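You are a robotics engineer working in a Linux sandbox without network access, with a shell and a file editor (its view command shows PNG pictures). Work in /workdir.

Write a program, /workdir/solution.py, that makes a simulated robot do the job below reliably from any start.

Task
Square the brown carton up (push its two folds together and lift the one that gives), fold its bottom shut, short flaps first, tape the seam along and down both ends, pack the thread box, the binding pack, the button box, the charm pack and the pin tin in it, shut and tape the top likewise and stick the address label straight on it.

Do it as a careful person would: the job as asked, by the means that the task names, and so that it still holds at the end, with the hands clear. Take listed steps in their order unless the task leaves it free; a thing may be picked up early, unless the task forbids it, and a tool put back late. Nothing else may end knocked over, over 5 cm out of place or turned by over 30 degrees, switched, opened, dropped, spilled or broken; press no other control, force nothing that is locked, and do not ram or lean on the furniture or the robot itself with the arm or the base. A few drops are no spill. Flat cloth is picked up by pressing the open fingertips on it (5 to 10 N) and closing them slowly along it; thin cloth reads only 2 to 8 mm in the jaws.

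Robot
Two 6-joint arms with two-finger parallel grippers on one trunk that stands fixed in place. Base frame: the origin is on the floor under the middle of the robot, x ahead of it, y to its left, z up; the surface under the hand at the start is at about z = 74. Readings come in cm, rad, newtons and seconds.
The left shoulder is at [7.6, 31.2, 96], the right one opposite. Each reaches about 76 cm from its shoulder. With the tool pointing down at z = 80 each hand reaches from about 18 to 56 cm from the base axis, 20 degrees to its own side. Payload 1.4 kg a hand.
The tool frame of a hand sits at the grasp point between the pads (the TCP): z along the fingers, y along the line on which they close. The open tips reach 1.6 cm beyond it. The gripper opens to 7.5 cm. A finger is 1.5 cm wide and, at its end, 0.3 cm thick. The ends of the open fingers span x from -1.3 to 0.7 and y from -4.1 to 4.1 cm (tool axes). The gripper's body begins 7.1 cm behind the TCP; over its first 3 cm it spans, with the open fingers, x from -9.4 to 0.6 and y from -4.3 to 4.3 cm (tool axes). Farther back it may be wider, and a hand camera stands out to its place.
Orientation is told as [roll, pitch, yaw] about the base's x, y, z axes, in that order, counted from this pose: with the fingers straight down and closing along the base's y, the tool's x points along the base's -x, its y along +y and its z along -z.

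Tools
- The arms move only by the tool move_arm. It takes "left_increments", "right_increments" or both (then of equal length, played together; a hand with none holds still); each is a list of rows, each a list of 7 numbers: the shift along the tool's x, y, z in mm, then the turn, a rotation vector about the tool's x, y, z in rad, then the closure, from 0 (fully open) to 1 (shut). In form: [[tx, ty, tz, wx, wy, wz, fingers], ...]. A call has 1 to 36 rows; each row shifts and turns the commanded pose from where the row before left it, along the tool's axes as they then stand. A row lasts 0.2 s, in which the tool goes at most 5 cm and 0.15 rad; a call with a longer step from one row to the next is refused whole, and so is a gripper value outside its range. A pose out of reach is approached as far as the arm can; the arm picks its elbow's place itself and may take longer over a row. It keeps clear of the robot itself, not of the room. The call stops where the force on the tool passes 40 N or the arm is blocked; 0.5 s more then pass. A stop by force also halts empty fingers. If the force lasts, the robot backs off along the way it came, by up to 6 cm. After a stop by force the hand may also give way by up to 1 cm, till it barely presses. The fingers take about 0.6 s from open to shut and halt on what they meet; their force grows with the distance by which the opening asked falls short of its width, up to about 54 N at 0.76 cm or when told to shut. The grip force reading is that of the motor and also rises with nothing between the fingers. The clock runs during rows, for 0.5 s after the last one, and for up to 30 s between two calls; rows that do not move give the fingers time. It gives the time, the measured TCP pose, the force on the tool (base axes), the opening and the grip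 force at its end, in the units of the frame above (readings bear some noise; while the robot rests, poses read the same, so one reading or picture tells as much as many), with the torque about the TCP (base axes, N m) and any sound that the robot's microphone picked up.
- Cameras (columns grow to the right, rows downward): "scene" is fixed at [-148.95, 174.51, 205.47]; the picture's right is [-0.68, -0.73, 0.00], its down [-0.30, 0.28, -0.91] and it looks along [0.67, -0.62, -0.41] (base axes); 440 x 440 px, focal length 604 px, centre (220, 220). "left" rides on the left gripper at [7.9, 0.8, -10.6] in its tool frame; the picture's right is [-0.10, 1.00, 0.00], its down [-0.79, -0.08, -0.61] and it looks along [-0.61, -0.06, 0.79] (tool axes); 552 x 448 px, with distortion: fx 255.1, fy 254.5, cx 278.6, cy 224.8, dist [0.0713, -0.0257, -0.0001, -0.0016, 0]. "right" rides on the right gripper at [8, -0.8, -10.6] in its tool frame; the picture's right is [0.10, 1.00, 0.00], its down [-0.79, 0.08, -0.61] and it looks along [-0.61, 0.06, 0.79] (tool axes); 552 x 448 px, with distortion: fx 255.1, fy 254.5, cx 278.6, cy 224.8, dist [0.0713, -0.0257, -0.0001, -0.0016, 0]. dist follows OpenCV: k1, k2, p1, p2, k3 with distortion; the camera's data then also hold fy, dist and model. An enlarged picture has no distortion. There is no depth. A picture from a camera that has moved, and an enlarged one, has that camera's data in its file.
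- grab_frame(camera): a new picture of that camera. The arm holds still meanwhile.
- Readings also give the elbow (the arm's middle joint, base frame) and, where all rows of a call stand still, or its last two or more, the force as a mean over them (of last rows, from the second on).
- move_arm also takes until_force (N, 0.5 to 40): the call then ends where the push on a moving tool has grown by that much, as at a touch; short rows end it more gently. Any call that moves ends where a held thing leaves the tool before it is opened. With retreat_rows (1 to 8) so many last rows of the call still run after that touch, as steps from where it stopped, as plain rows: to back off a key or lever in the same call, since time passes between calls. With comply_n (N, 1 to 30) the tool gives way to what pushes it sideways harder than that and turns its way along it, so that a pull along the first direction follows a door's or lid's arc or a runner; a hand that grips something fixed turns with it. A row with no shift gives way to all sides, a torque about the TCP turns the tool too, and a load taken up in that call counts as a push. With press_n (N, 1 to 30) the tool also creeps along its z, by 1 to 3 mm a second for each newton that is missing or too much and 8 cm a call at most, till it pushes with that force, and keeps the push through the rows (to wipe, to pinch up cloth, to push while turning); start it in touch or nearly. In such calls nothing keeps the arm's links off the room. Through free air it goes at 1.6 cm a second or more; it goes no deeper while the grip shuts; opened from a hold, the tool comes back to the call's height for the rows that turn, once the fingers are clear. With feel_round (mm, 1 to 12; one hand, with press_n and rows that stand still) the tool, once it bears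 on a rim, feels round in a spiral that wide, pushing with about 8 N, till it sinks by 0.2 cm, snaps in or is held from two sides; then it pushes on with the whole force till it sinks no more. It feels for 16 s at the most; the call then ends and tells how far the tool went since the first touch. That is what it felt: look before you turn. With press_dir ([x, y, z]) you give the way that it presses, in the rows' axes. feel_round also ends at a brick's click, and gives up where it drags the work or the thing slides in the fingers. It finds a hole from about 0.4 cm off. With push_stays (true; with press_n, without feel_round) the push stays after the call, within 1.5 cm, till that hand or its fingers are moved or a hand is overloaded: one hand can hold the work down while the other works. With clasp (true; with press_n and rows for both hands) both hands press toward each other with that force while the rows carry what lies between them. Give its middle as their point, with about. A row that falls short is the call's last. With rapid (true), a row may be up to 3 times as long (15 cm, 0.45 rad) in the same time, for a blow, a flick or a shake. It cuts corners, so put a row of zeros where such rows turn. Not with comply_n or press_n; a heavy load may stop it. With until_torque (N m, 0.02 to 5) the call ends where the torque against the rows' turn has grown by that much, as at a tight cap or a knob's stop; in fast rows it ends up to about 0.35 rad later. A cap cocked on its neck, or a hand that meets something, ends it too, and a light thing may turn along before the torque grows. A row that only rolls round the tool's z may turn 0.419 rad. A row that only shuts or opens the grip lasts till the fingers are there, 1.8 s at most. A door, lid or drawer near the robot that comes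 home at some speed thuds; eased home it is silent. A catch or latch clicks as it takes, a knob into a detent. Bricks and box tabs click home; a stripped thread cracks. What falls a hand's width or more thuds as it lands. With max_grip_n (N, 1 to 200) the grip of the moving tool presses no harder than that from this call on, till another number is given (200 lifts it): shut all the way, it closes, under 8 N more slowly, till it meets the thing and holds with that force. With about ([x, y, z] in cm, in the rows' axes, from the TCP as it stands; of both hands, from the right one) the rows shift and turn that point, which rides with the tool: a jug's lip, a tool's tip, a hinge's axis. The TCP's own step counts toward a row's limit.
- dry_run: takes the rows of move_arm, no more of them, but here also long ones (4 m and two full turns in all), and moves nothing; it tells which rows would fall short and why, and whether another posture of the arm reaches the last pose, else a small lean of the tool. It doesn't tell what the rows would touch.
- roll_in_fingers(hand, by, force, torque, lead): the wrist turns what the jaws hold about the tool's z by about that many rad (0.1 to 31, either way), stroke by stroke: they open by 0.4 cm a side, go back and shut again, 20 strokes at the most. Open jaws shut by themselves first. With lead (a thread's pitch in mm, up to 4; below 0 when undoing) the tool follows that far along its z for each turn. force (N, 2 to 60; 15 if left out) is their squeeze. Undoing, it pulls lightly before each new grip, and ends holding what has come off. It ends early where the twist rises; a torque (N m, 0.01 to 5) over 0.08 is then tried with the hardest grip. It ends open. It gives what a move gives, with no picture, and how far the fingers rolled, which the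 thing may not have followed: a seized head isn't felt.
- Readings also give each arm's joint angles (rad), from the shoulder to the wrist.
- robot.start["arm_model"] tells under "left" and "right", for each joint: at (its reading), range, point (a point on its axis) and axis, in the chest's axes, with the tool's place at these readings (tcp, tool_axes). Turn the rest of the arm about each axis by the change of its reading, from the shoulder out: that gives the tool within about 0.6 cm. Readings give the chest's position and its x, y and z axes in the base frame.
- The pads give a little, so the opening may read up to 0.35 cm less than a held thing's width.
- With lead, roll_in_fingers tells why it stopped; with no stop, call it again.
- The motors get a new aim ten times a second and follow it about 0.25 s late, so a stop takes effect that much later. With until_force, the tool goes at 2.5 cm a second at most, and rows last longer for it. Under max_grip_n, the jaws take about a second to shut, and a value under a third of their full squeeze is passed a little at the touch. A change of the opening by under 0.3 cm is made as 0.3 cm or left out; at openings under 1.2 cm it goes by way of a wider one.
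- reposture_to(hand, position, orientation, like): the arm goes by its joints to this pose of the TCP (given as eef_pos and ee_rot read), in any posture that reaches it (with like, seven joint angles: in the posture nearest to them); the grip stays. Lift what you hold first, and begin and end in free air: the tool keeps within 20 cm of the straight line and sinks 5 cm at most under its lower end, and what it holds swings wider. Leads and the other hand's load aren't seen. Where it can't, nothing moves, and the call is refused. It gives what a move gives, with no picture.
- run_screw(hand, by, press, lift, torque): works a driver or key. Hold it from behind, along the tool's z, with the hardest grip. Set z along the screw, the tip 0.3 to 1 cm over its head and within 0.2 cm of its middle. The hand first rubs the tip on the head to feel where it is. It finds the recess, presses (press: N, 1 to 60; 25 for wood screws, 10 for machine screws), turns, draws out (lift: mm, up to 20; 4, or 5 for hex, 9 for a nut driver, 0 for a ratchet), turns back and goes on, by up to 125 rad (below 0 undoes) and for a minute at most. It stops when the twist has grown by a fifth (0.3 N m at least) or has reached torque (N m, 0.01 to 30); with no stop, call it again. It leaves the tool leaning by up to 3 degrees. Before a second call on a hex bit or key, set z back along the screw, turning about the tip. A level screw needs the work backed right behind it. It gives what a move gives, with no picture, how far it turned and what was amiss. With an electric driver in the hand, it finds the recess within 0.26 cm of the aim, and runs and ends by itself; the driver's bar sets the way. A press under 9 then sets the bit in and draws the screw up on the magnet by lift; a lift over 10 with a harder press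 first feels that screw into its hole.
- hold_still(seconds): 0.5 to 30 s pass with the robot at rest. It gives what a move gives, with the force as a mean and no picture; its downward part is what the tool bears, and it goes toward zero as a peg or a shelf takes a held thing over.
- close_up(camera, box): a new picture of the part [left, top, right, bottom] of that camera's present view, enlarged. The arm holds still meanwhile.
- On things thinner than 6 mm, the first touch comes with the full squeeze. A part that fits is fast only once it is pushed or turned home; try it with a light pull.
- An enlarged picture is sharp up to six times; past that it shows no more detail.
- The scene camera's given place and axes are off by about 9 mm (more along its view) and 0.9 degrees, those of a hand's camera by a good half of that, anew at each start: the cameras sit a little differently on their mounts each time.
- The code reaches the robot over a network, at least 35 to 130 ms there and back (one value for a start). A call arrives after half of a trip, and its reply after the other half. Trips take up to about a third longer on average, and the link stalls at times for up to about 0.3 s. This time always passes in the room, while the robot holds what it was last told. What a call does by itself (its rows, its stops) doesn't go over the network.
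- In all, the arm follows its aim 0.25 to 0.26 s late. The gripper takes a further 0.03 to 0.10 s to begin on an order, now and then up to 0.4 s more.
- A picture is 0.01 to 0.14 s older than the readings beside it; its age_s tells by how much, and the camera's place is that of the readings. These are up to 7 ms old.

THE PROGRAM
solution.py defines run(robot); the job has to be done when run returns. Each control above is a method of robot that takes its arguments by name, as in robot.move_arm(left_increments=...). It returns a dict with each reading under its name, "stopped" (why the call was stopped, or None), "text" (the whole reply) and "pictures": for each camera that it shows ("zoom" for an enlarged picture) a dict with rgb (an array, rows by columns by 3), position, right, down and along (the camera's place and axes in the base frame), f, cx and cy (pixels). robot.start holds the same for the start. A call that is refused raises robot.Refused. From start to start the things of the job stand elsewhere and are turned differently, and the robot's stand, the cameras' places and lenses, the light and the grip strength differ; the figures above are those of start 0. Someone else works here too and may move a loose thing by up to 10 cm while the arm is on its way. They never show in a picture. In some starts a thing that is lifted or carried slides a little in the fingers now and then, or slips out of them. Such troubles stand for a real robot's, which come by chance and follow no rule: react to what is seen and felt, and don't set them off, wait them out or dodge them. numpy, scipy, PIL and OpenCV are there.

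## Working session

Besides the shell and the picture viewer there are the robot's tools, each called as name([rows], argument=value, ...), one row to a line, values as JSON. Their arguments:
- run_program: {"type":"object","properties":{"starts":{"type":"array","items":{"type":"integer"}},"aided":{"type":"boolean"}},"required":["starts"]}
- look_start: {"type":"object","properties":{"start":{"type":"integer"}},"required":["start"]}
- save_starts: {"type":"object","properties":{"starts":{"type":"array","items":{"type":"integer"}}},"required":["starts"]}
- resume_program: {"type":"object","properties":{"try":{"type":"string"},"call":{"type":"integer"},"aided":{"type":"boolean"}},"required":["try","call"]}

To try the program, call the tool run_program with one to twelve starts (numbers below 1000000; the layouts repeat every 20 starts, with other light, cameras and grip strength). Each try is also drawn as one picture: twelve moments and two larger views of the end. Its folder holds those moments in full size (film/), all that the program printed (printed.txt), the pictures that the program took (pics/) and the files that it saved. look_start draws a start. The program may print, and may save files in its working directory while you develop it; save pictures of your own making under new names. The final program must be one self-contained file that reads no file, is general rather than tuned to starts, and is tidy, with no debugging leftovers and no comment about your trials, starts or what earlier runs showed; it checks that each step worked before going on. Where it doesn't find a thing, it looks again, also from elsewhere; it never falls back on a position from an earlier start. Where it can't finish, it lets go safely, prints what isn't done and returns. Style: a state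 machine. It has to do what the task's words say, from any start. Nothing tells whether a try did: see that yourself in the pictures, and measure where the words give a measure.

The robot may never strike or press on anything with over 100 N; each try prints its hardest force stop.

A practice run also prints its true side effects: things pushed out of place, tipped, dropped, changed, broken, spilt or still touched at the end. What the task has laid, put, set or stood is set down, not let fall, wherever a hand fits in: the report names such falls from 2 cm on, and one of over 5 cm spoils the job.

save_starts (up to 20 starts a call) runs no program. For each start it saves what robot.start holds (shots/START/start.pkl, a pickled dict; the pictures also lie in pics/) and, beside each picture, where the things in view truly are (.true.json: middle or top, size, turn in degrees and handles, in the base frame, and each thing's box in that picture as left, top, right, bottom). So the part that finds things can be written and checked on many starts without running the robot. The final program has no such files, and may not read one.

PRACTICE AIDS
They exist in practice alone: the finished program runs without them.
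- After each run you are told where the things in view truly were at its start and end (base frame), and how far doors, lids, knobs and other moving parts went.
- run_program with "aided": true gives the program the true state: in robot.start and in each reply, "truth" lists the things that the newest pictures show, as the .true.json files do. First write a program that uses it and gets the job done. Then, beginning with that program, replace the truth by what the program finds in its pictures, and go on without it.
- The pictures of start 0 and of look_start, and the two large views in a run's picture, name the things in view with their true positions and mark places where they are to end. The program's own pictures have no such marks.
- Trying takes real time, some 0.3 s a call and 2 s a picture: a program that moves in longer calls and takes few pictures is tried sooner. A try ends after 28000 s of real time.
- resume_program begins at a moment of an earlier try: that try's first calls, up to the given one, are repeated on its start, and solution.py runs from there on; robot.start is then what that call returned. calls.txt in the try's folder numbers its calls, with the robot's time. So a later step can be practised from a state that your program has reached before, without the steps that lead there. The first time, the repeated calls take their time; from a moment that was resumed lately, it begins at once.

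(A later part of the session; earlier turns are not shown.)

```bash
cd /workdir && sed -n 330,700p solution.py
```

```text
    wrist = knuckle - WRIST * ahead
    hand = np.vstack([hand_spheres(arm.side, round(opening, 1)), arm.cargo])
    return np.vstack([carried(tool, hand), beads(knuckle + 4 * back, knuckle + 6.5 * back, 3.2, 2),
                      beads(wrist, wrist + 4 * back + 3 * ahead, 3.4, 2), beads(wrist - 23 * fore, wrist, 3.8, 7),
                      beads(elbow - 1.5 * across, elbow + 1.5 * across, 4.4, 2),
                      beads(elbow, (elbow + base) / 2, 4.0, 4)])


def distance_to_blocks(spheres, blocks):
    frames, halves = np.array([b.frame for b in blocks]), np.array([b.half for b in blocks])
    beyond = np.abs((spheres[None, :, :3] - frames[:, None, :3, 3]) @ frames[:, :3, :3]) - halves[:, None]
    outside = np.linalg.norm(np.maximum(beyond, 0), axis=2) + np.minimum(beyond.max(2), 0)
    return (outside - spheres[:, 3]).min()


def distance_between(a, b):
    return (cdist(a[:, :3], b[:, :3]) - a[:, 3:] - b[:, 3]).min()


FURNITURE = [block(np.eye(4), (80, 200, 20), (63, 0, TABLE - 10)),              # table
             block(np.eye(4), (34, 80, 20), (0, 0, 76)),                        # stand that bears the arms
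             block(np.eye(4), (10, 10, 80), (0, 0, 130)),                       # mast
             block(pose((66, 0, TABLE), about(Y, 20)), (20, 44, 34), (10, 0, 17))]  # instruction board

# ---------------------------------------------------------------- pictures

# The materials' hues as logarithms of red to green and blue to green, in white light.
MAT_TONE = np.array([-0.29, 0.0, -0.15])
PALETTE = (("mat", -0.29, -0.15), ("mat", -0.14, -0.2), ("card", 0.22, -0.28), ("wood", 0.12, -0.16),
           ("tape", 0.42, -0.62), ("red", 0.7, -0.02), ("red", 1.1, 0.05), ("pink", 0.42, 0.22),
           ("yellow", 0.08, -0.5), ("yellow", 0.18, -0.95), ("green", -0.45, -0.48), ("blue", -0.35, 0.45),
           ("grey", 0.0, 0.0))


class View:
    """A picture with the camera that took it."""

    def __init__(self, picture):
        self.rgb = np.ascontiguousarray(picture["rgb"])
        axes = nearest_rotation(np.array([picture["right"], picture["down"], picture["along"]], float).T)
        self.told = pose(picture["position"], axes)
        self.camera = self.told
        self.focal = np.array([picture["f"], picture.get("fy", picture["f"])], float)
        self.centre = np.array([picture["cx"], picture["cy"]], float) - 0.5
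        self.distortion = np.array(picture.get("dist", np.zeros(5)), float)
        self.size = np.array(self.rgb.shape[1::-1])

    @property
    def eye(self):
        return self.camera[:3, 3]

    def in_tool(self, error):
        """The camera's pose in its tool's frame, given the turn and shift by which its mount is off."""
        return pose(self.mounted[:3, 3] + error[3:], turn(error[:3]) @ self.mounted[:3, :3])

    def hand(self):
        """The pose of the tool that bears the camera."""
        return self.camera @ inverse(self.in_tool(self.arm.mount))

    def own_rays(self, pixels):
        """Directions of pixels in the camera's axes."""
        points = ((np.asarray(pixels, float) - self.centre) / self.focal).reshape(-1, 1, 2)
        plain = cv2.undistortPointsIter(points, np.eye(3), self.distortion, None, None, (3, 20, 1e-6))[:, 0]
        return np.c_[plain, np.ones(len(plain))]

    def project(self, points):
        local = (np.asarray(points, float) - self.eye) @ self.camera[:3, :3]
        depth = np.maximum(local[..., 2], 1e-3)
        x, y = local[..., 0] / depth, local[..., 1] / depth
        k1, k2, p1, p2, _ = self.distortion
        r2 = np.minimum(x * x + y * y, 2.5)
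        radial = 1 + k1 * r2 + k2 * r2 * r2
        bent = np.stack([x * radial + 2 * p1 * x * y + p2 * (r2 + 2 * x * x),
                         y * radial + p1 * (r2 + 2 * y * y) + 2 * p2 * x * y], -1)
        return np.clip(bent * self.focal + self.centre, -1e4, 1e4)

    def sample(self, image, pixels):
        pixels = np.asarray(pixels, np.float32)
        rows = pixels.reshape(-1, pixels.shape[-2], 2)
        values = cv2.remap(image, rows[..., 0], rows[..., 1], cv2.INTER_LINEAR)
        return values.reshape(pixels.shape[:-1] + image.shape[2:])

    @cached_property
    def tones(self):
        """Hue, and brightness compared with the mat's, free of the camera's colour cast."""
        logs = np.log((cv2.GaussianBlur(self.rgb.astype(np.float32), (0, 0), 0.8) + 12) / (self.arm.mat_colour + 12))
        red, green, blue = cv2.split(logs + MAT_TONE)
        return np.dstack([red - green, blue - green, logs.mean(2)]).astype(np.float32)

    def share(self, colours):
        """How far each pixel has one of the colours, which come with their weights."""
        squares = np.array([(self.tones[..., 0] - u) ** 2 + (self.tones[..., 1] - v) ** 2 for _, u, v in PALETTE])
        likeness = np.exp((squares.min(0) - squares) / 0.012)
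        likeness /= likeness.sum(0)
        total = np.tensordot([colours.get(name, 0.0) for name, _, _ in PALETTE], likeness, 1)
        light = np.clip((self.tones[..., 2] + 0.15) / 0.4, 0, 1)
        total += colours.get("white", 0.0) * light * likeness[-1]
        total += colours.get("light green", 0.0) * np.clip(self.tones[..., 2] / 0.25 - 0.4, 0, 1) * likeness[:2].sum(0)
        return total.astype(np.float32)

    @cached_property
    def clear(self):
        """Mask of what the camera's own hand does not hide."""
        mask = np.ones(self.rgb.shape[:2], np.float32)
        inner = self.opening / 2
        finger = np.array([(0.7, inner, TIP), (0.7, inner + 0.4, TIP), (-1.3, inner, TIP), (0.6, inner + 2.4, -4.4),
                           (0.6, inner + 2.4, -6.5), (-9, inner, -5.8), (0.6, inner, -6.5)])
        palm = np.array(list(product((0.6, -9.4), (-4.6, 4.6), (-6.7, -10))))
        for corners in (finger, finger * (1, -1, 1), palm):
            pixels = self.project(apply(self.hand(), corners))
            cv2.fillConvexPoly(mask, cv2.convexHull(pixels.astype(np.int32)), 0)
        return cv2.erode(mask, np.ones((7, 7), np.uint8), borderValue=0)

    def mat(self):
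        """Mask of the green mat."""
        r, g, b = cv2.split(cv2.GaussianBlur(self.rgb.astype(np.float32), (0, 0), 1.5) + 4)
        green = ((g > 1.12 * r) & (b > 0.62 * g) & (b < 1.1 * g) & (g > 25)).astype(np.uint8)
        return cv2.morphologyEx(green, cv2.MORPH_CLOSE, np.ones((5, 5), np.uint8))

    def grid_ridges(self):
        """Rays to points on the mat's lines, and the normals of the planes through those lines."""
        grey = np.log(self.rgb[..., 0].astype(float) + self.rgb[..., 1] + 10)
        gx, gy, xx, xy, yy = (ndimage.gaussian_filter(grey, 1.3, order=order)
                              for order in ((0, 1), (1, 0), (0, 2), (1, 1), (2, 0)))
        root = np.hypot((xx - yy) / 2, xy)
        across, lengthwise = root - (xx + yy) / 2, root + (xx + yy) / 2
        angle = 0.5 * np.arctan2(2 * xy, xx - yy)
        step = (gy * np.cos(angle) - gx * np.sin(angle)) / np.maximum(across, 1e-9)
        inside = cv2.erode(self.mat(), np.ones((7, 7), np.uint8), borderValue=0) > 0
        keep = inside & (across > 0.007) & (np.abs(step) < 0.55) & (np.abs(lengthwise) < 0.35 * across)
        if keep.sum() < 300:
            return None
        rows, columns = np.nonzero(keep)
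        along = np.c_[np.cos(angle[keep]), np.sin(angle[keep])]
        pixels = np.c_[columns, rows] + step[keep, None] * along[:, ::-1] * (-1, 1)
        rays = self.own_rays(pixels)
        return rays, unit(np.cross(rays, self.own_rays(pixels + along)))


def fit_grid(ridges, guess, focal, yaw=None, span=2.5):
    """The camera's axes and place in the frame of the mat's grid (x and y up to whole squares)."""
    rays, normals = ridges
    steep = unit(rays @ guess[:3, :3].T)[:, 2] < -0.35
    rays, normals = rays[steep], normals[steep]
    if len(rays) < 300:
        return None
    if yaw is None:
        seen = normals @ guess[:3, :3].T
        yaw = np.angle(np.exp(4j * np.arctan2(seen[:, 0], -seen[:, 1])).sum()) / 4
    axes = turn(-yaw * Z) @ guess[:3, :3]
    for scale in (0.15, 0.1, 0.06, 0.05, 0.04, 0.04):
        seen = normals @ axes.T
        family = (np.abs(seen[:, 1]) >= np.abs(seen[:, 0])).astype(int)
        lines = np.eye(3)[1 - family]
        error = (seen * lines).sum(1)
        slope = np.cross(seen, lines)
        weighted = slope / (1 + (error[:, None] / scale) ** 2) ** 2
        axes = turn(-np.linalg.solve(weighted.T @ slope + 0.5 * np.eye(3), weighted.T @ error)) @ axes
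    rays, family = rays[np.abs(error) < 0.12], family[np.abs(error) < 0.12]
    across = np.eye(3)[family]
    seen = rays @ axes.T
    reach = (seen * across).sum(1) / -seen[:, 2]
    heights = guess[2, 3] - TABLE + np.arange(-span, span, 0.05)
    waves = np.exp(2j * np.pi / SQUARE * np.outer(heights, reach)) / (1 + unit(seen)[:, 2] ** -4)
    waves = waves @ across[:, :2]
    best = np.abs(waves).sum(1).argmax()
    place = np.r_[-np.angle(waves[best]) / (2 * np.pi) * SQUARE, heights[best]]
    for scale in (3, 2, 1.5, 1, 1, 0.7, 0.5, 0.5, 0.5):
        seen = rays @ axes.T
        reach = (seen * across).sum(1) / -seen[:, 2]
        gradient = place[2] * (across + np.outer(reach, Z)) / -seen[:, 2:]
        pixel = np.linalg.norm((gradient @ axes)[:, :2], axis=1) / focal + 1e-9
        error = wrap(place[family] + place[2] * reach, SQUARE) / pixel
        slope = np.c_[across[:, :2], reach, np.cross(seen, gradient)] / pixel[:, None]
        clear = SQUARE / pixel > 7
        weighted = slope * (clear / (1 + (error / scale) ** 2) ** 2)[:, None]
        normal = weighted.T @ slope + 1e-3 * np.eye(6)
        step = -np.linalg.solve(normal, weighted.T @ error)
        place, axes = place + step[:3], turn(step[3:]) @ axes
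    good = clear & (np.abs(error) < 0.7)
    spread = np.sqrt(np.diag(np.linalg.inv(normal)))
    if min(np.bincount(family[good], minlength=2)) < 120 or good.sum() < 0.68 * clear.sum():
        return None
    if spread[:3].max() > 0.05:
        return None
    return pose(place, axes), yaw


class Calibration:
    """Finds the arms' errors, and the mat's pose, from sightings of its grid."""

    SPREAD = np.r_[np.radians([0.4, 0.4, 0.5, 2.0, 2.5, 3.5]),          # joints
                   np.radians([0.45, 0.45, 0.45]), 0.45, 0.3, 0.5,      # camera mount
                   np.radians([0.15, 0.3, 0.01]), 1.0, 0.25, 0.25]      # seat
    NOISE = np.array([0.004, 0.004, 0.0025, 0.07, 0.07, 0.07])

    def __init__(self, arms):
        self.arms = arms
        self.sightings = []
        self.mat = None                # yaw and the two phases of the grid
        self.settled = False

    @staticmethod
    def camera(view):
        arm = view.arm
        return arm.chain(view.angles + arm.offsets + view.sag)[0] @ view.unread @ view.in_tool(arm.mount)

    def place(self, arm, view):
        """Gives a hand's picture its best camera pose."""
        chain = arm.chain(arm.angles)
        view.arm, view.angles, view.sag, view.opening = arm, arm.angles, arm.sag(*chain), arm.opening
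        view.unread = inverse(chain[0]) @ arm.seat @ arm.read
        view.mounted = inverse(arm.read) @ view.told
        self.sight_grid(view)
        self.refresh(view)

    def sight_grid(self, view):
        view.grid, guess, ridges = None, self.camera(view), view.grid_ridges()
        tilts = [(0, 0)] if self.settled else [(0, 0), (3, 0), (-3, 0), (0, 3), (0, -3)]
        for tilt in tilts if ridges else []:
            tilted = pose(guess[:3, 3], turn(np.radians([*tilt, 0])) @ guess[:3, :3])
            yaw = self.mat[0] if self.mat is not None else None
            found = fit_grid(ridges, tilted, view.focal[0], yaw, 0.6 if self.settled else 2.5)
            if found:
                view.grid = found[0]
                if self.mat is None:
                    self.mat = np.array([found[1], 0.0, 0.0])
                break

    def miss(self, view):
        """Turn and shift by which a sighting of the grid differs from the camera's reckoned pose."""
        frame, camera = turn(self.mat[0] * Z), self.camera(view)
        shift = view.grid[:3, 3] - (camera[:3, 3] - (40, 0, TABLE)) @ frame
        shift[:2] = wrap(shift[:2] - self.mat[1:], SQUARE)
        return np.r_[turn_vector(frame @ view.grid[:3, :3] @ camera[:3, :3].T), frame @ shift]

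    def refresh(self, view):
        view.camera = self.camera(view)
        if self.settled and view.grid is not None:
            miss = self.miss(view)
            if np.abs(miss / self.NOISE).max() < 8:
                view.camera = pose(view.eye + miss[3:], turn(miss[:3]) @ view.camera[:3, :3])

    def fit(self, used=np.ones(6)):
        """Fits the errors to the sightings; returns which of these agree with the result."""
        spread = np.tile(self.SPREAD, 2)

        def residuals(values):
            self.mat = values[:3].copy()
            for arm, errors in zip(self.arms, values[3:].reshape(2, -1)):
                arm.adjust(errors.copy())
            misses = [self.miss(view) / self.NOISE * used for view in self.sightings]
            return np.r_[values[3:] / spread, np.ravel(misses)]

        best = least_squares(residuals, np.r_[self.mat, self.arms[0].errors, self.arms[1].errors], loss="soft_l1",
                             f_scale=2.5, x_scale=np.r_[0.01, 0.3, 0.3, spread], ftol=1e-3, max_nfev=12).x
        return np.abs(residuals(best)[len(spread):]).reshape(-1, 6).max(1) < 4

    def reseat(self, arm, shift):
        arm.adjust(arm.errors + np.r_[np.zeros(15), shift, 0])

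    def lock_on(self, arm):
        """Shifts an arm's camera mount and seat so that all its sightings fall on the grid's squares."""
        views = [view for view in self.sightings if view.arm is arm]
        shifts = np.array([self.miss(view)[3:5] for view in views])
        tools = np.array([(self.camera(view) @ inverse(view.mounted))[:2, :2] for view in views])
        changes = np.array(list(product(np.arange(-1.2, 1.3, 0.2), repeat=2)))
        waves = np.exp(2j * np.pi / SQUARE * (shifts - np.einsum("vij,cj->cvi", tools, changes))).sum(1)
        best = (np.abs(waves).sum(1) - 0.3 * (changes ** 2).sum(1)).argmax()
        arm.adjust(arm.errors + np.r_[np.zeros(9), changes[best], np.zeros(7)])
        self.reseat(arm, np.angle(waves[best]) * SQUARE / (2 * np.pi))

    def squares_apart(self, views):
        """By how many squares the left arm's map of the bare mat lies off the right arm's."""
        step, maps = SQUARE / 4, []
        grid = np.meshgrid(np.arange(18, 66, step), np.arange(-50, 30, step), TABLE + 0.5, indexing="ij")
        points = np.stack(grid, -1)
        for arm in self.arms:
            votes = Sight([view for view in views if view.arm is arm], {"mat": 1.0}).votes(points[:, :, 0])
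            maps.append(np.array(np.gradient(ndimage.gaussian_filter(votes.sum(0) / (np.abs(votes).sum(0) + 0.1), 1))))
        return np.array(max(product((0, -1, 1), repeat=2),
                            key=lambda apart: (maps[0] * np.roll(maps[1], 4 * np.array(apart), (1, 2))).sum()))

    def settle(self, views):
        """Works the errors out from scratch; tells whether enough sightings of each arm agree."""
        for arm in self.arms:
            arm.adjust(np.zeros(18))
        for least in (2, 5):
            self.sightings = [view for view in views if view.grid is not None]
            if min(sum(view.arm is arm for view in self.sightings) for arm in self.arms) < least:
                return False
            self.mat[:] = self.mat[0] - np.median([self.miss(view)[2] for view in self.sightings]), 0, 0
            self.fit(np.array([1, 1, 1, 0, 0, 1]))
            for view in views if least == 2 else []:
                if view.grid is None:
                    self.sight_grid(view)
        for arm in self.arms:
            arm.mat_colour = np.median(np.vstack([view.rgb[view.mat() > 0] for view in views if view.arm is arm]), 0)
            self.lock_on(arm)
        for view in views:
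            self.refresh(view)
        self.reseat(self.arms[0], -SQUARE * self.squares_apart(views))
        common = (self.arms[0].errors[15:17] + self.arms[1].errors[15:17]) / 2
        self.mat[1:] += common
        for arm in self.arms:
            self.reseat(arm, -common)
        agreeing = [view.arm for view, agrees in zip(self.sightings, self.fit()) if agrees]
        self.settled = min(agreeing.count(arm) for arm in self.arms) >= 5 and len(agreeing) > 0.7 * len(self.sightings)
        for view in views:
            self.refresh(view)
        return self.settled

# ---------------------------------------------------------------- moving

class Way:
    """A waypoint: tool pose, opening of the jaws (None: as it is), and the push of the tool's working point."""

    def __init__(self, tool, opening=None, push=(0, 0, 0), point=FINGERTIP):
        self.tool, self.opening, self.push, self.point = tool, opening, np.asarray(push, float), point


def heard(reply):
    """The sounds that the microphone picked up during a call."""
    return set(re.findall(r"\w+", " ".join(re.findall(r"heard:(.*)", reply["text"]))))


def rest_pose(arm):
    return pose((30, 48 * arm.side, 98), hand_axes(0, 10, 0))


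class Rig:
    """Both arms and the cameras, in true coordinates."""

    def __init__(self, robot):
        self.robot = robot
        self.left, self.right = self.arms = Arm("left", robot.start), Arm("right", robot.start)
        self.calibration = Calibration(self.arms)
        self.things = {}               # the blocks that cover each thing on the table
        self.random = np.random.default_rng(0)

    def call(self, control, **arguments):
        try:
            reply = getattr(self.robot, control)(**arguments)
        except self.robot.Refused as refusal:
            raise Trouble("the robot refused: %s" % refusal) from None
        for arm in self.arms:
            arm.take(reply)
        return reply

    def rows(self, arm, ways, counts):
        """The rows that lead an arm through its waypoints, and the state after each."""
        rows, states = [], []
        command, goal, push, closure = arm.command, arm.goal, arm.push, arm.closure
        for way, count in zip(ways, counts):
            target = closure if way.opening is None else float(np.clip(1 - way.opening / JAW, 0, 1))
            for share in np.arange(1, count + 1) / count:
                tool, pushing = between(goal, way.tool, share, way.point), mix(push, way.push, share)
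                aimed = arm.aim(tool, pushing, way.point)
                distance, angle = gap(command, aimed)
                if distance > 4.9 or angle > 0.148:
                    aimed = between(command, aimed, min(4.9 / (distance + 1e-9), 0.148 / (angle + 1e-9)))
                step = inverse(command) @ aimed
                fingers = closure + share * (target - closure)
                rows.append([float(v) for v in (*step[:3, 3] * 10, *turn_vector(step[:3, :3]), fingers)])
                command = aimed
                states.append((command, tool, pushing, fingers))
            goal, push, closure = way.tool, way.push, target
        return rows, states

    def move(self, paths, speed=15.0, spin=35.0, rest=0, **options):
        """Leads the arms through their waypoints together, at so many cm and degrees a second."""
```

```bash
cd /workdir && grep -n "^# -----" solution.py; sed -n '/^def stand_up/,/^# ------.* packing/p' solution.py | head -470
```

```text
33:# ---------------------------------------------------------------- geometry
116:# ---------------------------------------------------------------- one arm
287:# ---------------------------------------------------------------- room to move
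354:# ---------------------------------------------------------------- pictures
642:# ---------------------------------------------------------------- moving
903:# ---------------------------------------------------------------- the carton's shape
962:# ---------------------------------------------------------------- fitting shapes to pictures
1132:# ---------------------------------------------------------------- finding things
1229:# ---------------------------------------------------------------- handling the carton
1455:# ---------------------------------------------------------------- folding flaps
1527:# ---------------------------------------------------------------- the tape gun
1745:# ---------------------------------------------------------------- packing
1888:# ---------------------------------------------------------------- the label
1963:# ---------------------------------------------------------------- the job
def stand_up(rig, carton, place):
    """Pinches the upper long flap of the lying carton and stands it on its far end."""
    hand = rig.left
    standing = carton.but(place=place, lying=False)
    offset = inverse(carton.frame) @ carton.blocks()[7].frame
    grip = pose(apply(offset, (0, 2, 0)) + 3 * X, lean_axes(np.eye(4), 55, 0, 180))
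    edge = carton.frame @ pose((0, WIDTH / 2, -carton.depth))

    def tipped(degrees):
        return edge @ pose(axes=about(X, degrees)) @ inverse(edge) @ carton.frame

    def rising(degrees):
        return pose((tipped(degrees) @ grip)[:3, 3], (tipped(22) @ grip)[:3, :3])

    def carrying(share, lift):
        frame = between(tipped(22), standing.frame, share)
        frame[2, 3] = TABLE + carton.depth * abs(frame[2, 2]) + WIDTH / 2 * abs(frame[2, 1]) + lift
        return frame @ grip

    rig.go({hand: Way(rising(0) @ pose((0, 0, -5.5)), 4), rig.right: rest_pose(rig.right)})
    rig.move({hand: rising(0)}, speed=6)
    closing = ((0, 2.4), (8, 1.9), (16, 1.3), (22, 1.2))
    rig.move({hand: [Way(rising(degrees), opening) for degrees, opening in closing]}, speed=6)
    pinch_flap(rig, hand)
    hand.load = (CARTON_WEIGHT, apply(inverse(grip), (0, 0, 0)))
    rig.move({hand: [carrying(0, 1.5)] + [carrying(share, 2) for share in (0.25, 0.5, 0.75, 1)]},
             speed=8, spin=22, rest=2)
    rig.move({hand: carrying(1, 0)}, speed=3)
    hand.load = None
    rig.grip({hand: 3.5})
    back = carrying(1, 0) @ pose((0, 0, -5.5))
    rig.move({hand: [back, shifted(back @ pose((0, 0, -1)), 4 * Z)]})
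    return standing


def shift(rig, carton, place):
    """Pinches a long flap of the standing carton and slides it to another place."""
    moved = carton.but(place=place)
    motion = moved.frame @ inverse(carton.frame)
    back = pose((0, 0, -5.5))

    def room(option):
        arm, tool = option
        tools = tool, tool @ back, motion @ tool, motion @ tool @ back
        reach = min(arm.solve(at)[1] for at in tools)
        return min(10 * reach, *(rig.clearance(arm, at, 3.5, skip=("carton",), alone=True) for at in tools), 3)

    grips = [(arm, flap @ pose((np.sign(lean) * 2, 2, 0), lean_axes(pose(axes=about(X, -90)), lean, 0, yaw)))
             for arm in rig.arms for flap, _, _ in carton.blocks()[7:5:-1] for lean in (35, -35, 50, -50, 15, -15)
             for yaw in (0, 180)]
    hand, tool = max(grips, key=room)
    rig.go({hand: Way(tool @ back, 3.5), rig.other(hand): rest_pose(rig.other(hand))})
    rig.move({hand: tool}, speed=6)
    pinch_flap(rig, hand)
    rig.insist([{hand: Way(motion @ tool)}], most=3, within=0.3, level=True, speed=4, spin=12)
    rig.grip({hand: 3.5})
    rig.move({hand: motion @ tool @ back})
    return moved


def clasp(rig, frame, force, across, clear=0.0, along=(30, 22)):
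    """Waypoints with the two hands' tips against the end walls, at the origin of a frame."""
    return {arm: touch(frame, (arm.side * (LENGTH / 2 + clear), 0, 0), lean_axes(frame, lean * arm.side, tilt, -90),
                       (-arm.side * force, 0, 0), 0) for arm, lean, tilt in zip(rig.arms, along, across)}


def slide(rig, carton, place):
    """Takes the lying carton by its end walls and slides it to another place."""
    def hands(share, force, clear=0.0):
        at = mix(carton.place, place, share)
        return clasp(rig, flat_pose(*at[:2], TABLE + 9, at[2]), force, (-5, -5), clear)

    rig.go(hands(0, 0, 2.5))
    rig.move(together([hands(0, 0), hands(0, 5)]), speed=5)
    rig.move(together([hands(1, 5), hands(1, 0), hands(1, 0, 2.5)]), speed=4, spin=12)
    return carton.but(place=place)


def lay_over(rig, carton):
    """Lifts the carton off its open flaps by its end walls, lets it swing, and lays it on its side."""
    radius, foot, force = WIDTH / 2 + 5, 13.9, 8.0
    start = carton.frame @ pose((0, 5, 0.8))
    end = flat_pose(41.5, -8.5, TABLE + radius, 90)

    def rolled(degrees):
        cos, sin = np.cos(np.radians(degrees)), np.sin(np.radians(degrees))
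        return end @ pose((0, radius * sin + foot * (1 - cos), radius * (cos - 1) + foot * sin + 0.2))

    high = rolled(22)
    high[2, 3] = TABLE + 20.5
    midway = between(start, high, 0.5)
    midway[2, 3] = TABLE + 20.3

    def lead(steps, **options):
        rig.move(together([clasp(rig, *step) for step in steps]), **options)

    rig.go(clasp(rig, start, 0, (30, 42), 2.5))
    lead([(start, 0, (30, 42)), (start, force, (30, 42))], speed=5)
    lead([(shifted(start, 3 * Z), force, (30, 42)), (midway, 0.8 * force, (25, 30))], speed=7, spin=20, rest=2)
    lead([(high, force, (10, 10)), (high, force, (-12, -12))], speed=7, spin=20, rest=2)
    lead([(rolled(25), force, (-12, -12)), (rolled(12), force, (-12, -12)), (rolled(0), 0.8 * force, (-10, -10))],
         speed=4)
    lead([(end, 0, (-10, -10)), (end, 0, (-5, -5), 2.5)], speed=4)
    return Carton(LYING_PLACE, True, under=SHUT)


# ---------------------------------------------------------------- folding flaps

SHORT_STAGES = (0, 55, 92, 142)    # degrees of a short flap, for which the next three hold
SHORT_LEVER, SHORT_OFFSET = (6.5, 6.3, 5.3, 4.1), (3.0, 3.2, 3.8, 4.7)
SHORT_LEAN = {"left": ((38, -5, -91), (21, -1, -92), (16, -1, -93), (15, -2, -92)),
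              "right": ((-10, 25, -55), (-10, 17, -87), (-4, 3, -86), (0, -2, -89))}
LONG_STEPS = ((0, 6.8), (8, 6.8), (18, 6.8), (30, 6.8), (45, 6.7), (60, 6.6), (75, 6.3), (91, 5.9))  # degrees, lever
LONG_LEAN = {"left": ((26, -40, 148), (24, 2, 148)), "right": ((2, 32, -162), (0, 5, -162))}
STOP_LEAN = {"left": (22, -35, 148), "right": (10, 44, 155)}


def flap_point(outward, degrees, lever, off):
    """A point on the outer face of a flap, or so far off it."""
    hinge, half = (SHORT_HINGE, (LENGTH - CARD) / 2) if outward[0] else (LONG_HINGE, (WIDTH - CARD) / 2)
    cos, sin = np.cos(np.radians(degrees)), np.sin(np.radians(degrees))
    return outward * (half - lever * sin + off * cos) + Z * (hinge + lever * cos + off * sin)


def flap_force(outward, degrees, lever):
    """The push that bends a flap's crease."""
    moment = (28.0 if outward[0] else 42.0) * min(1, degrees / 15 + 0.1)
    return -(outward * np.cos(np.radians(degrees)) + Z * np.sin(np.radians(degrees))) * moment / lever


def fold_short_flaps(rig, carton):
    """Bends both short flaps at once, far past level, so that they spring back to level only."""
    def at(degrees, off=0.4, share=1.0):
        ways = {}
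        for arm in rig.arms:
            outward = arm.side * X
            lever, offset, *lean = (np.interp(degrees, SHORT_STAGES, column) for column in
                                    (SHORT_LEVER, SHORT_OFFSET, *zip(*SHORT_LEAN[arm.name])))
            ways[arm] = touch(carton.frame, flap_point(outward, degrees, lever, off) + offset * Y,
                              lean_axes(carton.frame, *lean), share * flap_force(outward, degrees, lever), 0)
        return ways

    rig.go(at(0, 2.5, 0))
    for stretch in ((0, 10, 22), (45, 68), (88, 105), (125, 144, 144)):
        rig.insist([at(degrees) for degrees in stretch], most=3, tries=1, speed=6)
    rig.wait(6)
    rig.move(together([at(115, share=0.4), at(88, share=0), at(80, 3, 0)]), speed=8)
    return carton.but(shear=0.0, flaps=(85, 85, *carton.flaps[2:]))


def fold_long_flap(rig, carton, mover):
    """Bends the long flap on one hand's side down once, while the other hand keeps the carton from sliding."""
    frame, stopper, outward = carton.frame, rig.other(mover), -mover.side * Y
    own, facing = (3, 2) if mover is rig.left else (2, 3)
    stop_height = LONG_HINGE + 3.5 if carton.flaps[facing] < 15 else 4.2

    def pushing(degrees, lever, off=0.4, share=1.0):
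        force = share * flap_force(outward, degrees, lever)
        cos, sin = np.cos(np.radians(degrees)), np.sin(np.radians(degrees))
        rubbing = -0.3 * np.linalg.norm(force) * cos * (Z * cos - outward * sin)
        return touch(frame, flap_point(outward, degrees, lever, off),
                     lean_axes(frame, *mix(*LONG_LEAN[mover.name], degrees / 90)), force + rubbing, 0)

    def stopping(off, force):
        return touch(frame, -outward * (WIDTH / 2 + 0.25 + off) + stop_height * Z,
                     lean_axes(frame, *STOP_LEAN[stopper.name]), force * (outward - 0.2 * Z), 0)

    rig.go({mover: pushing(0, 6.8, 2, 0), stopper: stopping(2, 0)})
    rig.insist([{mover: pushing(*step), stopper: stopping(0, -0.85 * flap_force(outward, *step) @ outward)}
                for step in LONG_STEPS], speed=6)
    rig.wait(3)
    easing = [pushing(70, 6, share=0.3), pushing(50, 6, share=0), pushing(45, 6, 3, 0)]
    rig.move({stopper: stopping(2, 0), mover: easing}, speed=8)
    flaps = carton.flaps.copy()
    flaps[own] = 50
    return carton.but(flaps=flaps)


# ---------------------------------------------------------------- the tape gun

# Its frame lies in its middle, with x toward the roller and z up while it lies on its side.
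ROLLER, ROLLER_RADIUS = np.array([14.15, -5.05, 0.0]), 1.2
BLADE = np.array([13.0, -2.6, 0.0])
GUN_LEVEL = TABLE + 2.9
GUN_WEIGHT, GUN_BALANCE = 4.3, np.array([2.5, 0.5, 0.0])
FOREHAND = pose((-5.6, -1.75, -0.2), hand_axes(0, 25, 0))     # the grip that reaches it where it is kept
BACKHAND = pose((-5.0, -1.75, -0.7), hand_axes(180, -6, 0))   # the grip that can tape
GUN_PARK = flat_pose(38, -55, GUN_LEVEL, 40)                  # where both grips reach it
GUN_SPHERES = np.vstack(
    [beads((-14.3, -1.75, z), (-3, -1.75, z), 1.2, 6) for z in (-0.7, 0.7)]
    + [[(3.6 + 4.4 * np.cos(a), 0.9 + 4.4 * np.sin(a), z, 1.0) for a in np.arange(0, 6.28, 0.63)] for z in (-1.9, 1.9)]
    + [beads((-4, -2.7, -2.6), (11, -4.6, -2.6), 0.3, 6), beads(ROLLER - 1.7 * Z, ROLLER + 1.7 * Z, ROLLER_RADIUS, 3)])
GUN = Thing("tape gun", {"red": 1.0, "tape": 1.0}, level=GUN_LEVEL, turns=1, width=2.2,
            shape=[block(np.eye(4), (12.8, 1.85, 3), (-8.8, -1.75, 0)),
                   block(np.eye(4), (10.6, 10.6, 4.7), (3.6, 0.95, 0.2), 24)],
            bulk=[block(np.eye(4), (13, 2.2, 3.8), (-8.9, -1.75, 0)),
                  block(np.eye(4), (10.7, 10.7, 5.8), (3.6, 0.9, 0)),
                  block(np.eye(4), (7, 5, 5.8), (12, -3.8, 0))])
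# After a fall it may lie on its other side, with its metal plate up.
OVERTURNED_GUN = Thing(GUN.name, {**GUN.colours, "grey": 1.0, "wood": 0.5}, level=GUN_LEVEL, turns=1,
                       shape=[block(np.eye(4), (12.8, 1.85, 3), (-8.8, 1.75, -0.8)),
                              block(np.eye(4), (10.6, 10.6, 4.7), (3.6, -0.95, -0.1), 24),
                              block(flat_pose(1.3, 0.4, 2.6, 0), (10.2, 5.8, 0.2)),
                              block(flat_pose(7.75, 0.7, 2.6, 41.5), (6.5, 3.3, 0.2)),
                              block(flat_pose(4.2, 2.9, 2.6, 4.2), (16, 2, 0.2))])


def gun_over(carton, along, height, tilt):
    """The gun's pose with its roller in the plane of the seam and its handle raised by tilt degrees."""
    axes = about(Y, -tilt) @ np.array([-X, Z, Y]).T
    return carton @ tool_at((along, 0, height), axes, ROLLER)


def gun_room(rig, frame, grip):
    """How much room the hand has to take the gun at a place or to lay it there; below 0 it cannot."""
    tools = [frame @ grip @ pose((0, 0, -back)) for back in (0, 6)] + [shifted(frame @ grip, 5 * Z)]
    return min(min(10 * rig.right.solve(tool)[1] - 0.3, rig.clearance(rig.right, tool, 4.5, (GUN.name,), True) + 0.5)
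               for tool in tools)


def hold_gun(hand, grip):
    hand.hold(GUN, grip, carried(inverse(grip), GUN_SPHERES), (GUN_WEIGHT, apply(inverse(grip), GUN_BALANCE)))


def grip_gun(rig, frame, grip, force=200):
    hand, tool = rig.right, frame @ grip
    rig.go({hand: Way(tool @ pose((0, 0, -6)), 4.5)})
    rig.move({hand: tool}, speed=8)
    rig.seize(hand, GUN, force)
    hold_gun(hand, grip)


def hang_gun(rig, frame):
    """Lifts the overturned gun by the end of its handle, so lightly that it swings down in the fingers.

    Set down at the place that is returned, it goes on turning the same way and comes to lie on its proper side.
    """
    def grip(degrees, yaw):
        return tool_at((-11, -1.75, 0.5), about(Y, -degrees) @ hand_axes(yaw), PAD)

    hand = rig.right
    degrees, yaw = max(product((180, 165, 195, 150, 210, 218), (0, 180)),
                       key=lambda option: min(gun_room(rig, frame, grip(*option)), 0.2))
    offset = (frame[:3, 3] - hand.base)[:2]
    nearer = hand.base[:2] + offset * min(1, 33 / np.hypot(*offset))
    lifted = pose((*nearer, GUN_LEVEL + 23), (frame @ grip(180, yaw))[:3, :3])
    grip_gun(rig, frame, grip(degrees, yaw), 20)
    rig.move({hand: [between(shifted(hand.goal, 9 * Z), lifted, share) for share in (0.25, 1)]}, speed=6)
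    hold_gun(hand, grip(38, yaw))
    hand.allow_for_slide(grip(116, yaw))
    return GUN_PARK if yaw else GUN_PARK @ pose(axes=about(Z, -35))


def tape_shows(views, carton):
    """Whether a band that differs from the card beside it runs along the seam and down the near wall."""
    top, across = LONG_HINGE + CARD / 2, np.arange(-5.5, 5.6, 0.25)
    places = [(along, top, Z) for along in np.arange(-10.5, 11, 1.5)]
    places += [(LENGTH / 2, top - down, X) for down in (1, 2.5, 4)]
    points = apply(carton.frame, [[(along, y, height) for y in across] for along, height, _ in places])
    normals = np.array([normal for _, _, normal in places]) @ carton.frame[:3, :3].T
    bands = abs(across) < 1.6, across < -3.4, across > 3.4
    contrast = np.full(len(places), np.nan)
    for view in views:
        pixels = view.project(points)
        tones = view.sample(view.tones, pixels) * (1, 1, 0.5)
        tones[view.sample(view.clear, pixels) < 0.99] = np.nan
        tones[(unit(view.eye - points[:, 0]) * normals).sum(1) < 0.2] = np.nan
        middle, *sides = (np.median(tones[:, band], axis=1) for band in bands)
        contrast = np.fmax(contrast, np.fmin(*np.linalg.norm(middle - sides, axis=2)))
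    return np.isnan(contrast).sum() < 6 and np.nanmin(contrast) > 0.035


class Taping:
    """One strip of tape: up the far wall, along the seam, and down the near wall.

    It begins while the gripped gun still lies on the table.
    """

    END, TOP = LENGTH / 2 + ROLLER_RADIUS, LID + ROLLER_RADIUS   # the roller's middle on a wall and on the flaps
    LEG = 5.5

    def __init__(self, rig, carton):
        self.rig, self.hand, self.frame = rig, rig.right, carton.frame
        self.extra = np.zeros(3)       # push that makes up for the drag, in the carton's axes
        self.rise = 0.0                # by how much the roller lies higher than the arm's readings tell
        self.at = None                 # the roller's last step: along the seam, height and tilt
        self.early = 0.0               # how far it ran past that step
        self.whole = True              # no break has been heard
        self.first_seen, self.slide = GUN.in_hand(rig.look(self.hand), BACKHAND), np.zeros(5)

    def gun_has_slid(self):
        """Looks how the gun sits in the fingers, and allows for a small change from now on."""
        seen = GUN.in_hand(self.rig.look(self.hand), BACKHAND, self.first_seen + self.slide)
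        self.slide = (seen - self.first_seen) * (1, 0, 0, 1, 0)
        grip = slid(BACKHAND, self.slide)
        change = np.linalg.norm(apply(inverse(grip), ROLLER) - apply(inverse(self.hand.grip), ROLLER))
        if change > 0.6:
            self.hand.allow_for_slide(grip)
        if abs(self.slide[3]) > 13:
            raise Trouble("the gun has swung round in the fingers")
        return change > 0.6

    def way(self, along, height, tilt, push=(0, 0, 0)):
        return Way(gun_over(self.frame, along, height - self.rise, tilt) @ self.hand.grip, None,
                   self.frame[:3, :3] @ push, apply(inverse(self.hand.grip), ROLLER))

    def roll(self, steps, normal=(0, 0, 0), force=0.0):
        """Leads the roller through steps while it presses along a normal, and never back; returns the sounds."""
        hand, axes, normal, sounds = self.hand, self.frame[:3, :3], np.asarray(normal, float), set()
        for step in steps:
            ahead = unit((step[0] - self.at[0], 0, step[1] - self.at[1]))
            if self.gun_has_slid():
                sounds |= heard(self.rig.move({hand: self.way(*step, -normal)}, speed=4, spin=20))
            for _ in range(3):
                sounds |= heard(self.rig.move({hand: self.way(*step, normal * force + self.extra)}, speed=4, spin=20))
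                miss = hand.miss() @ axes
                if np.linalg.norm(miss) > 3.2:
                    raise Trouble("the roller has left its way")
                miss -= normal * (normal @ miss)
                behind = miss @ ahead
                self.extra = self.extra + 0.7 * hand.effort(axes @ (miss - 0.5 * ahead * min(behind, 0))) @ axes
                self.extra /= max(1, np.linalg.norm(self.extra) / 6)
                if behind < 0.5:
                    break
            self.at, self.early = step, max(-behind, 0)
        return sounds

    def lay(self, steps, normal, force, overlap=None):
        """Rolls where tape has to be heard paying out, and not breaking.

        The step with the given index may run onto the strip of the carton's other end, which clicks as a break does.
        """
        sounds = [self.roll([step], normal, force) for step in steps]
        self.whole &= any("rip" in heard_there for heard_there in sounds)
        self.whole &= all("snap" not in heard_there or index == overlap for index, heard_there in enumerate(sounds))

    def shut_flaps(self):
        """The left hand's open fingers press both long flaps down."""
        hand, axes = self.rig.left, lean_axes(self.frame, 30, 0, 180)
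        self.rig.go({hand: touch(self.frame, (6, 0, LID + 8), axes, opening=JAW)})
        steps = ((4, 0, JAW), (3, 8, 7), (1.5, 14, 6), (0.3, 20, 5))
        self.rig.move({hand: [touch(self.frame, (6, 0, LID + rise), axes, -force * Z, opening)
                              for rise, force, opening in steps]}, speed=4, rest=1)
        if hand.miss()[2] < -0.8:
            raise Trouble("the long flaps do not go down")

    def steady(self, point, lean):
        """One fingertip holds the carton; more force than this would drive it into the card."""
        hand, axes = self.rig.left, lean_axes(self.frame, *lean)
        lift_off(self.rig, [hand], self.frame[:3, :3] @ (1.5, -2, 3))
        self.rig.go({hand: touch(self.frame, (*point, LID + 3), axes, opening=0)})
        self.rig.move({hand: [touch(self.frame, (*point, LID + 0.4), axes, -force * Z) for force in (0, 13)]}, speed=4)

    def far_half(self):
        hand, end, top = self.hand, self.END, self.TOP
        start = (-end, LID - self.LEG, 96)
        self.rig.go({hand: self.way(-end - 2.5, *start[1:])}, speed=15)
        if self.gun_has_slid():
            self.rig.move({hand: self.way(-end - 2.5, *start[1:])}, speed=4)
        self.rig.move({hand: [self.way(*start), self.way(*start, 7 * X + 0.7 * Z)]}, speed=3, rest=3)
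        self.at, self.extra = start, 1.5 * Z
        self.lay([(-end, LID - depth, 96) for depth in (4, 2.5, 1.2)], X, 7, overlap=0)
        self.roll([(-end, LID - 0.9, 96)], X, 1)
        self.extra /= 2
        self.roll([(-end, top, 95), (-9.8, top, 92)])
        self.extra[2] = 0
        self.lay([(-9, top, 90), (-7, top, 88), (-4.5, top, 84)], -Z, 11)

    def near_half(self):
        end, top = self.END, self.TOP
        self.steady((1.8, -6.3), (16, -47, 173))
        self.extra = 1.3 * X
        seam = ((-1.5, 76), (1.5, 68), (4.5, 59), (7.5, 51), (10.3, 45))   # the roller has to stop short of the edge
        self.lay(((min(along, 10.7 - self.early), top, tilt) for along, tilt in seam), -Z, 9)
        self.steady((-2.5, -2.2), (22, -46, 179))
        self.extra /= 2
        self.roll([(11, top, 45)], -Z, 1)
        self.rise = np.clip(self.hand.miss()[2] - CARD / 2, 0, 0.8)
        self.roll([(end + 0.6, top - 0.2, 43), (end + 0.7, LID - 0.6, 41), (end + 0.4, LID - 1.8, 40)])
        self.extra = -0.5 * Z
        self.roll([(end - 0.2, LID - 2.0, 40)], -X, 3)
        self.extra[2] -= 1
        self.lay([(end, LID - depth, 40) for depth in (3.6, self.LEG)], -X, 6, overlap=1)

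    def cut(self):
        """Tips the gun till its blade bites, and backs off."""
        hand = self.hand
        for tilt in range(47, 73, 5):
            reach = max(ROLLER_RADIUS, -apply(gun_over(np.eye(4), 0, 0, tilt), BLADE)[0])
            way = self.way(LENGTH / 2 + reach, LID - self.LEG, tilt, self.extra - 6 * X)
            if "snap" in heard(self.rig.move({hand: way}, speed=3, spin=15)):
                break
        self.rig.move({hand: self.way(self.END + 4, LID - 5, 58)}, speed=3)
        lift_off(self.rig, [self.rig.left], (0, 2, 3))


# ---------------------------------------------------------------- packing
```

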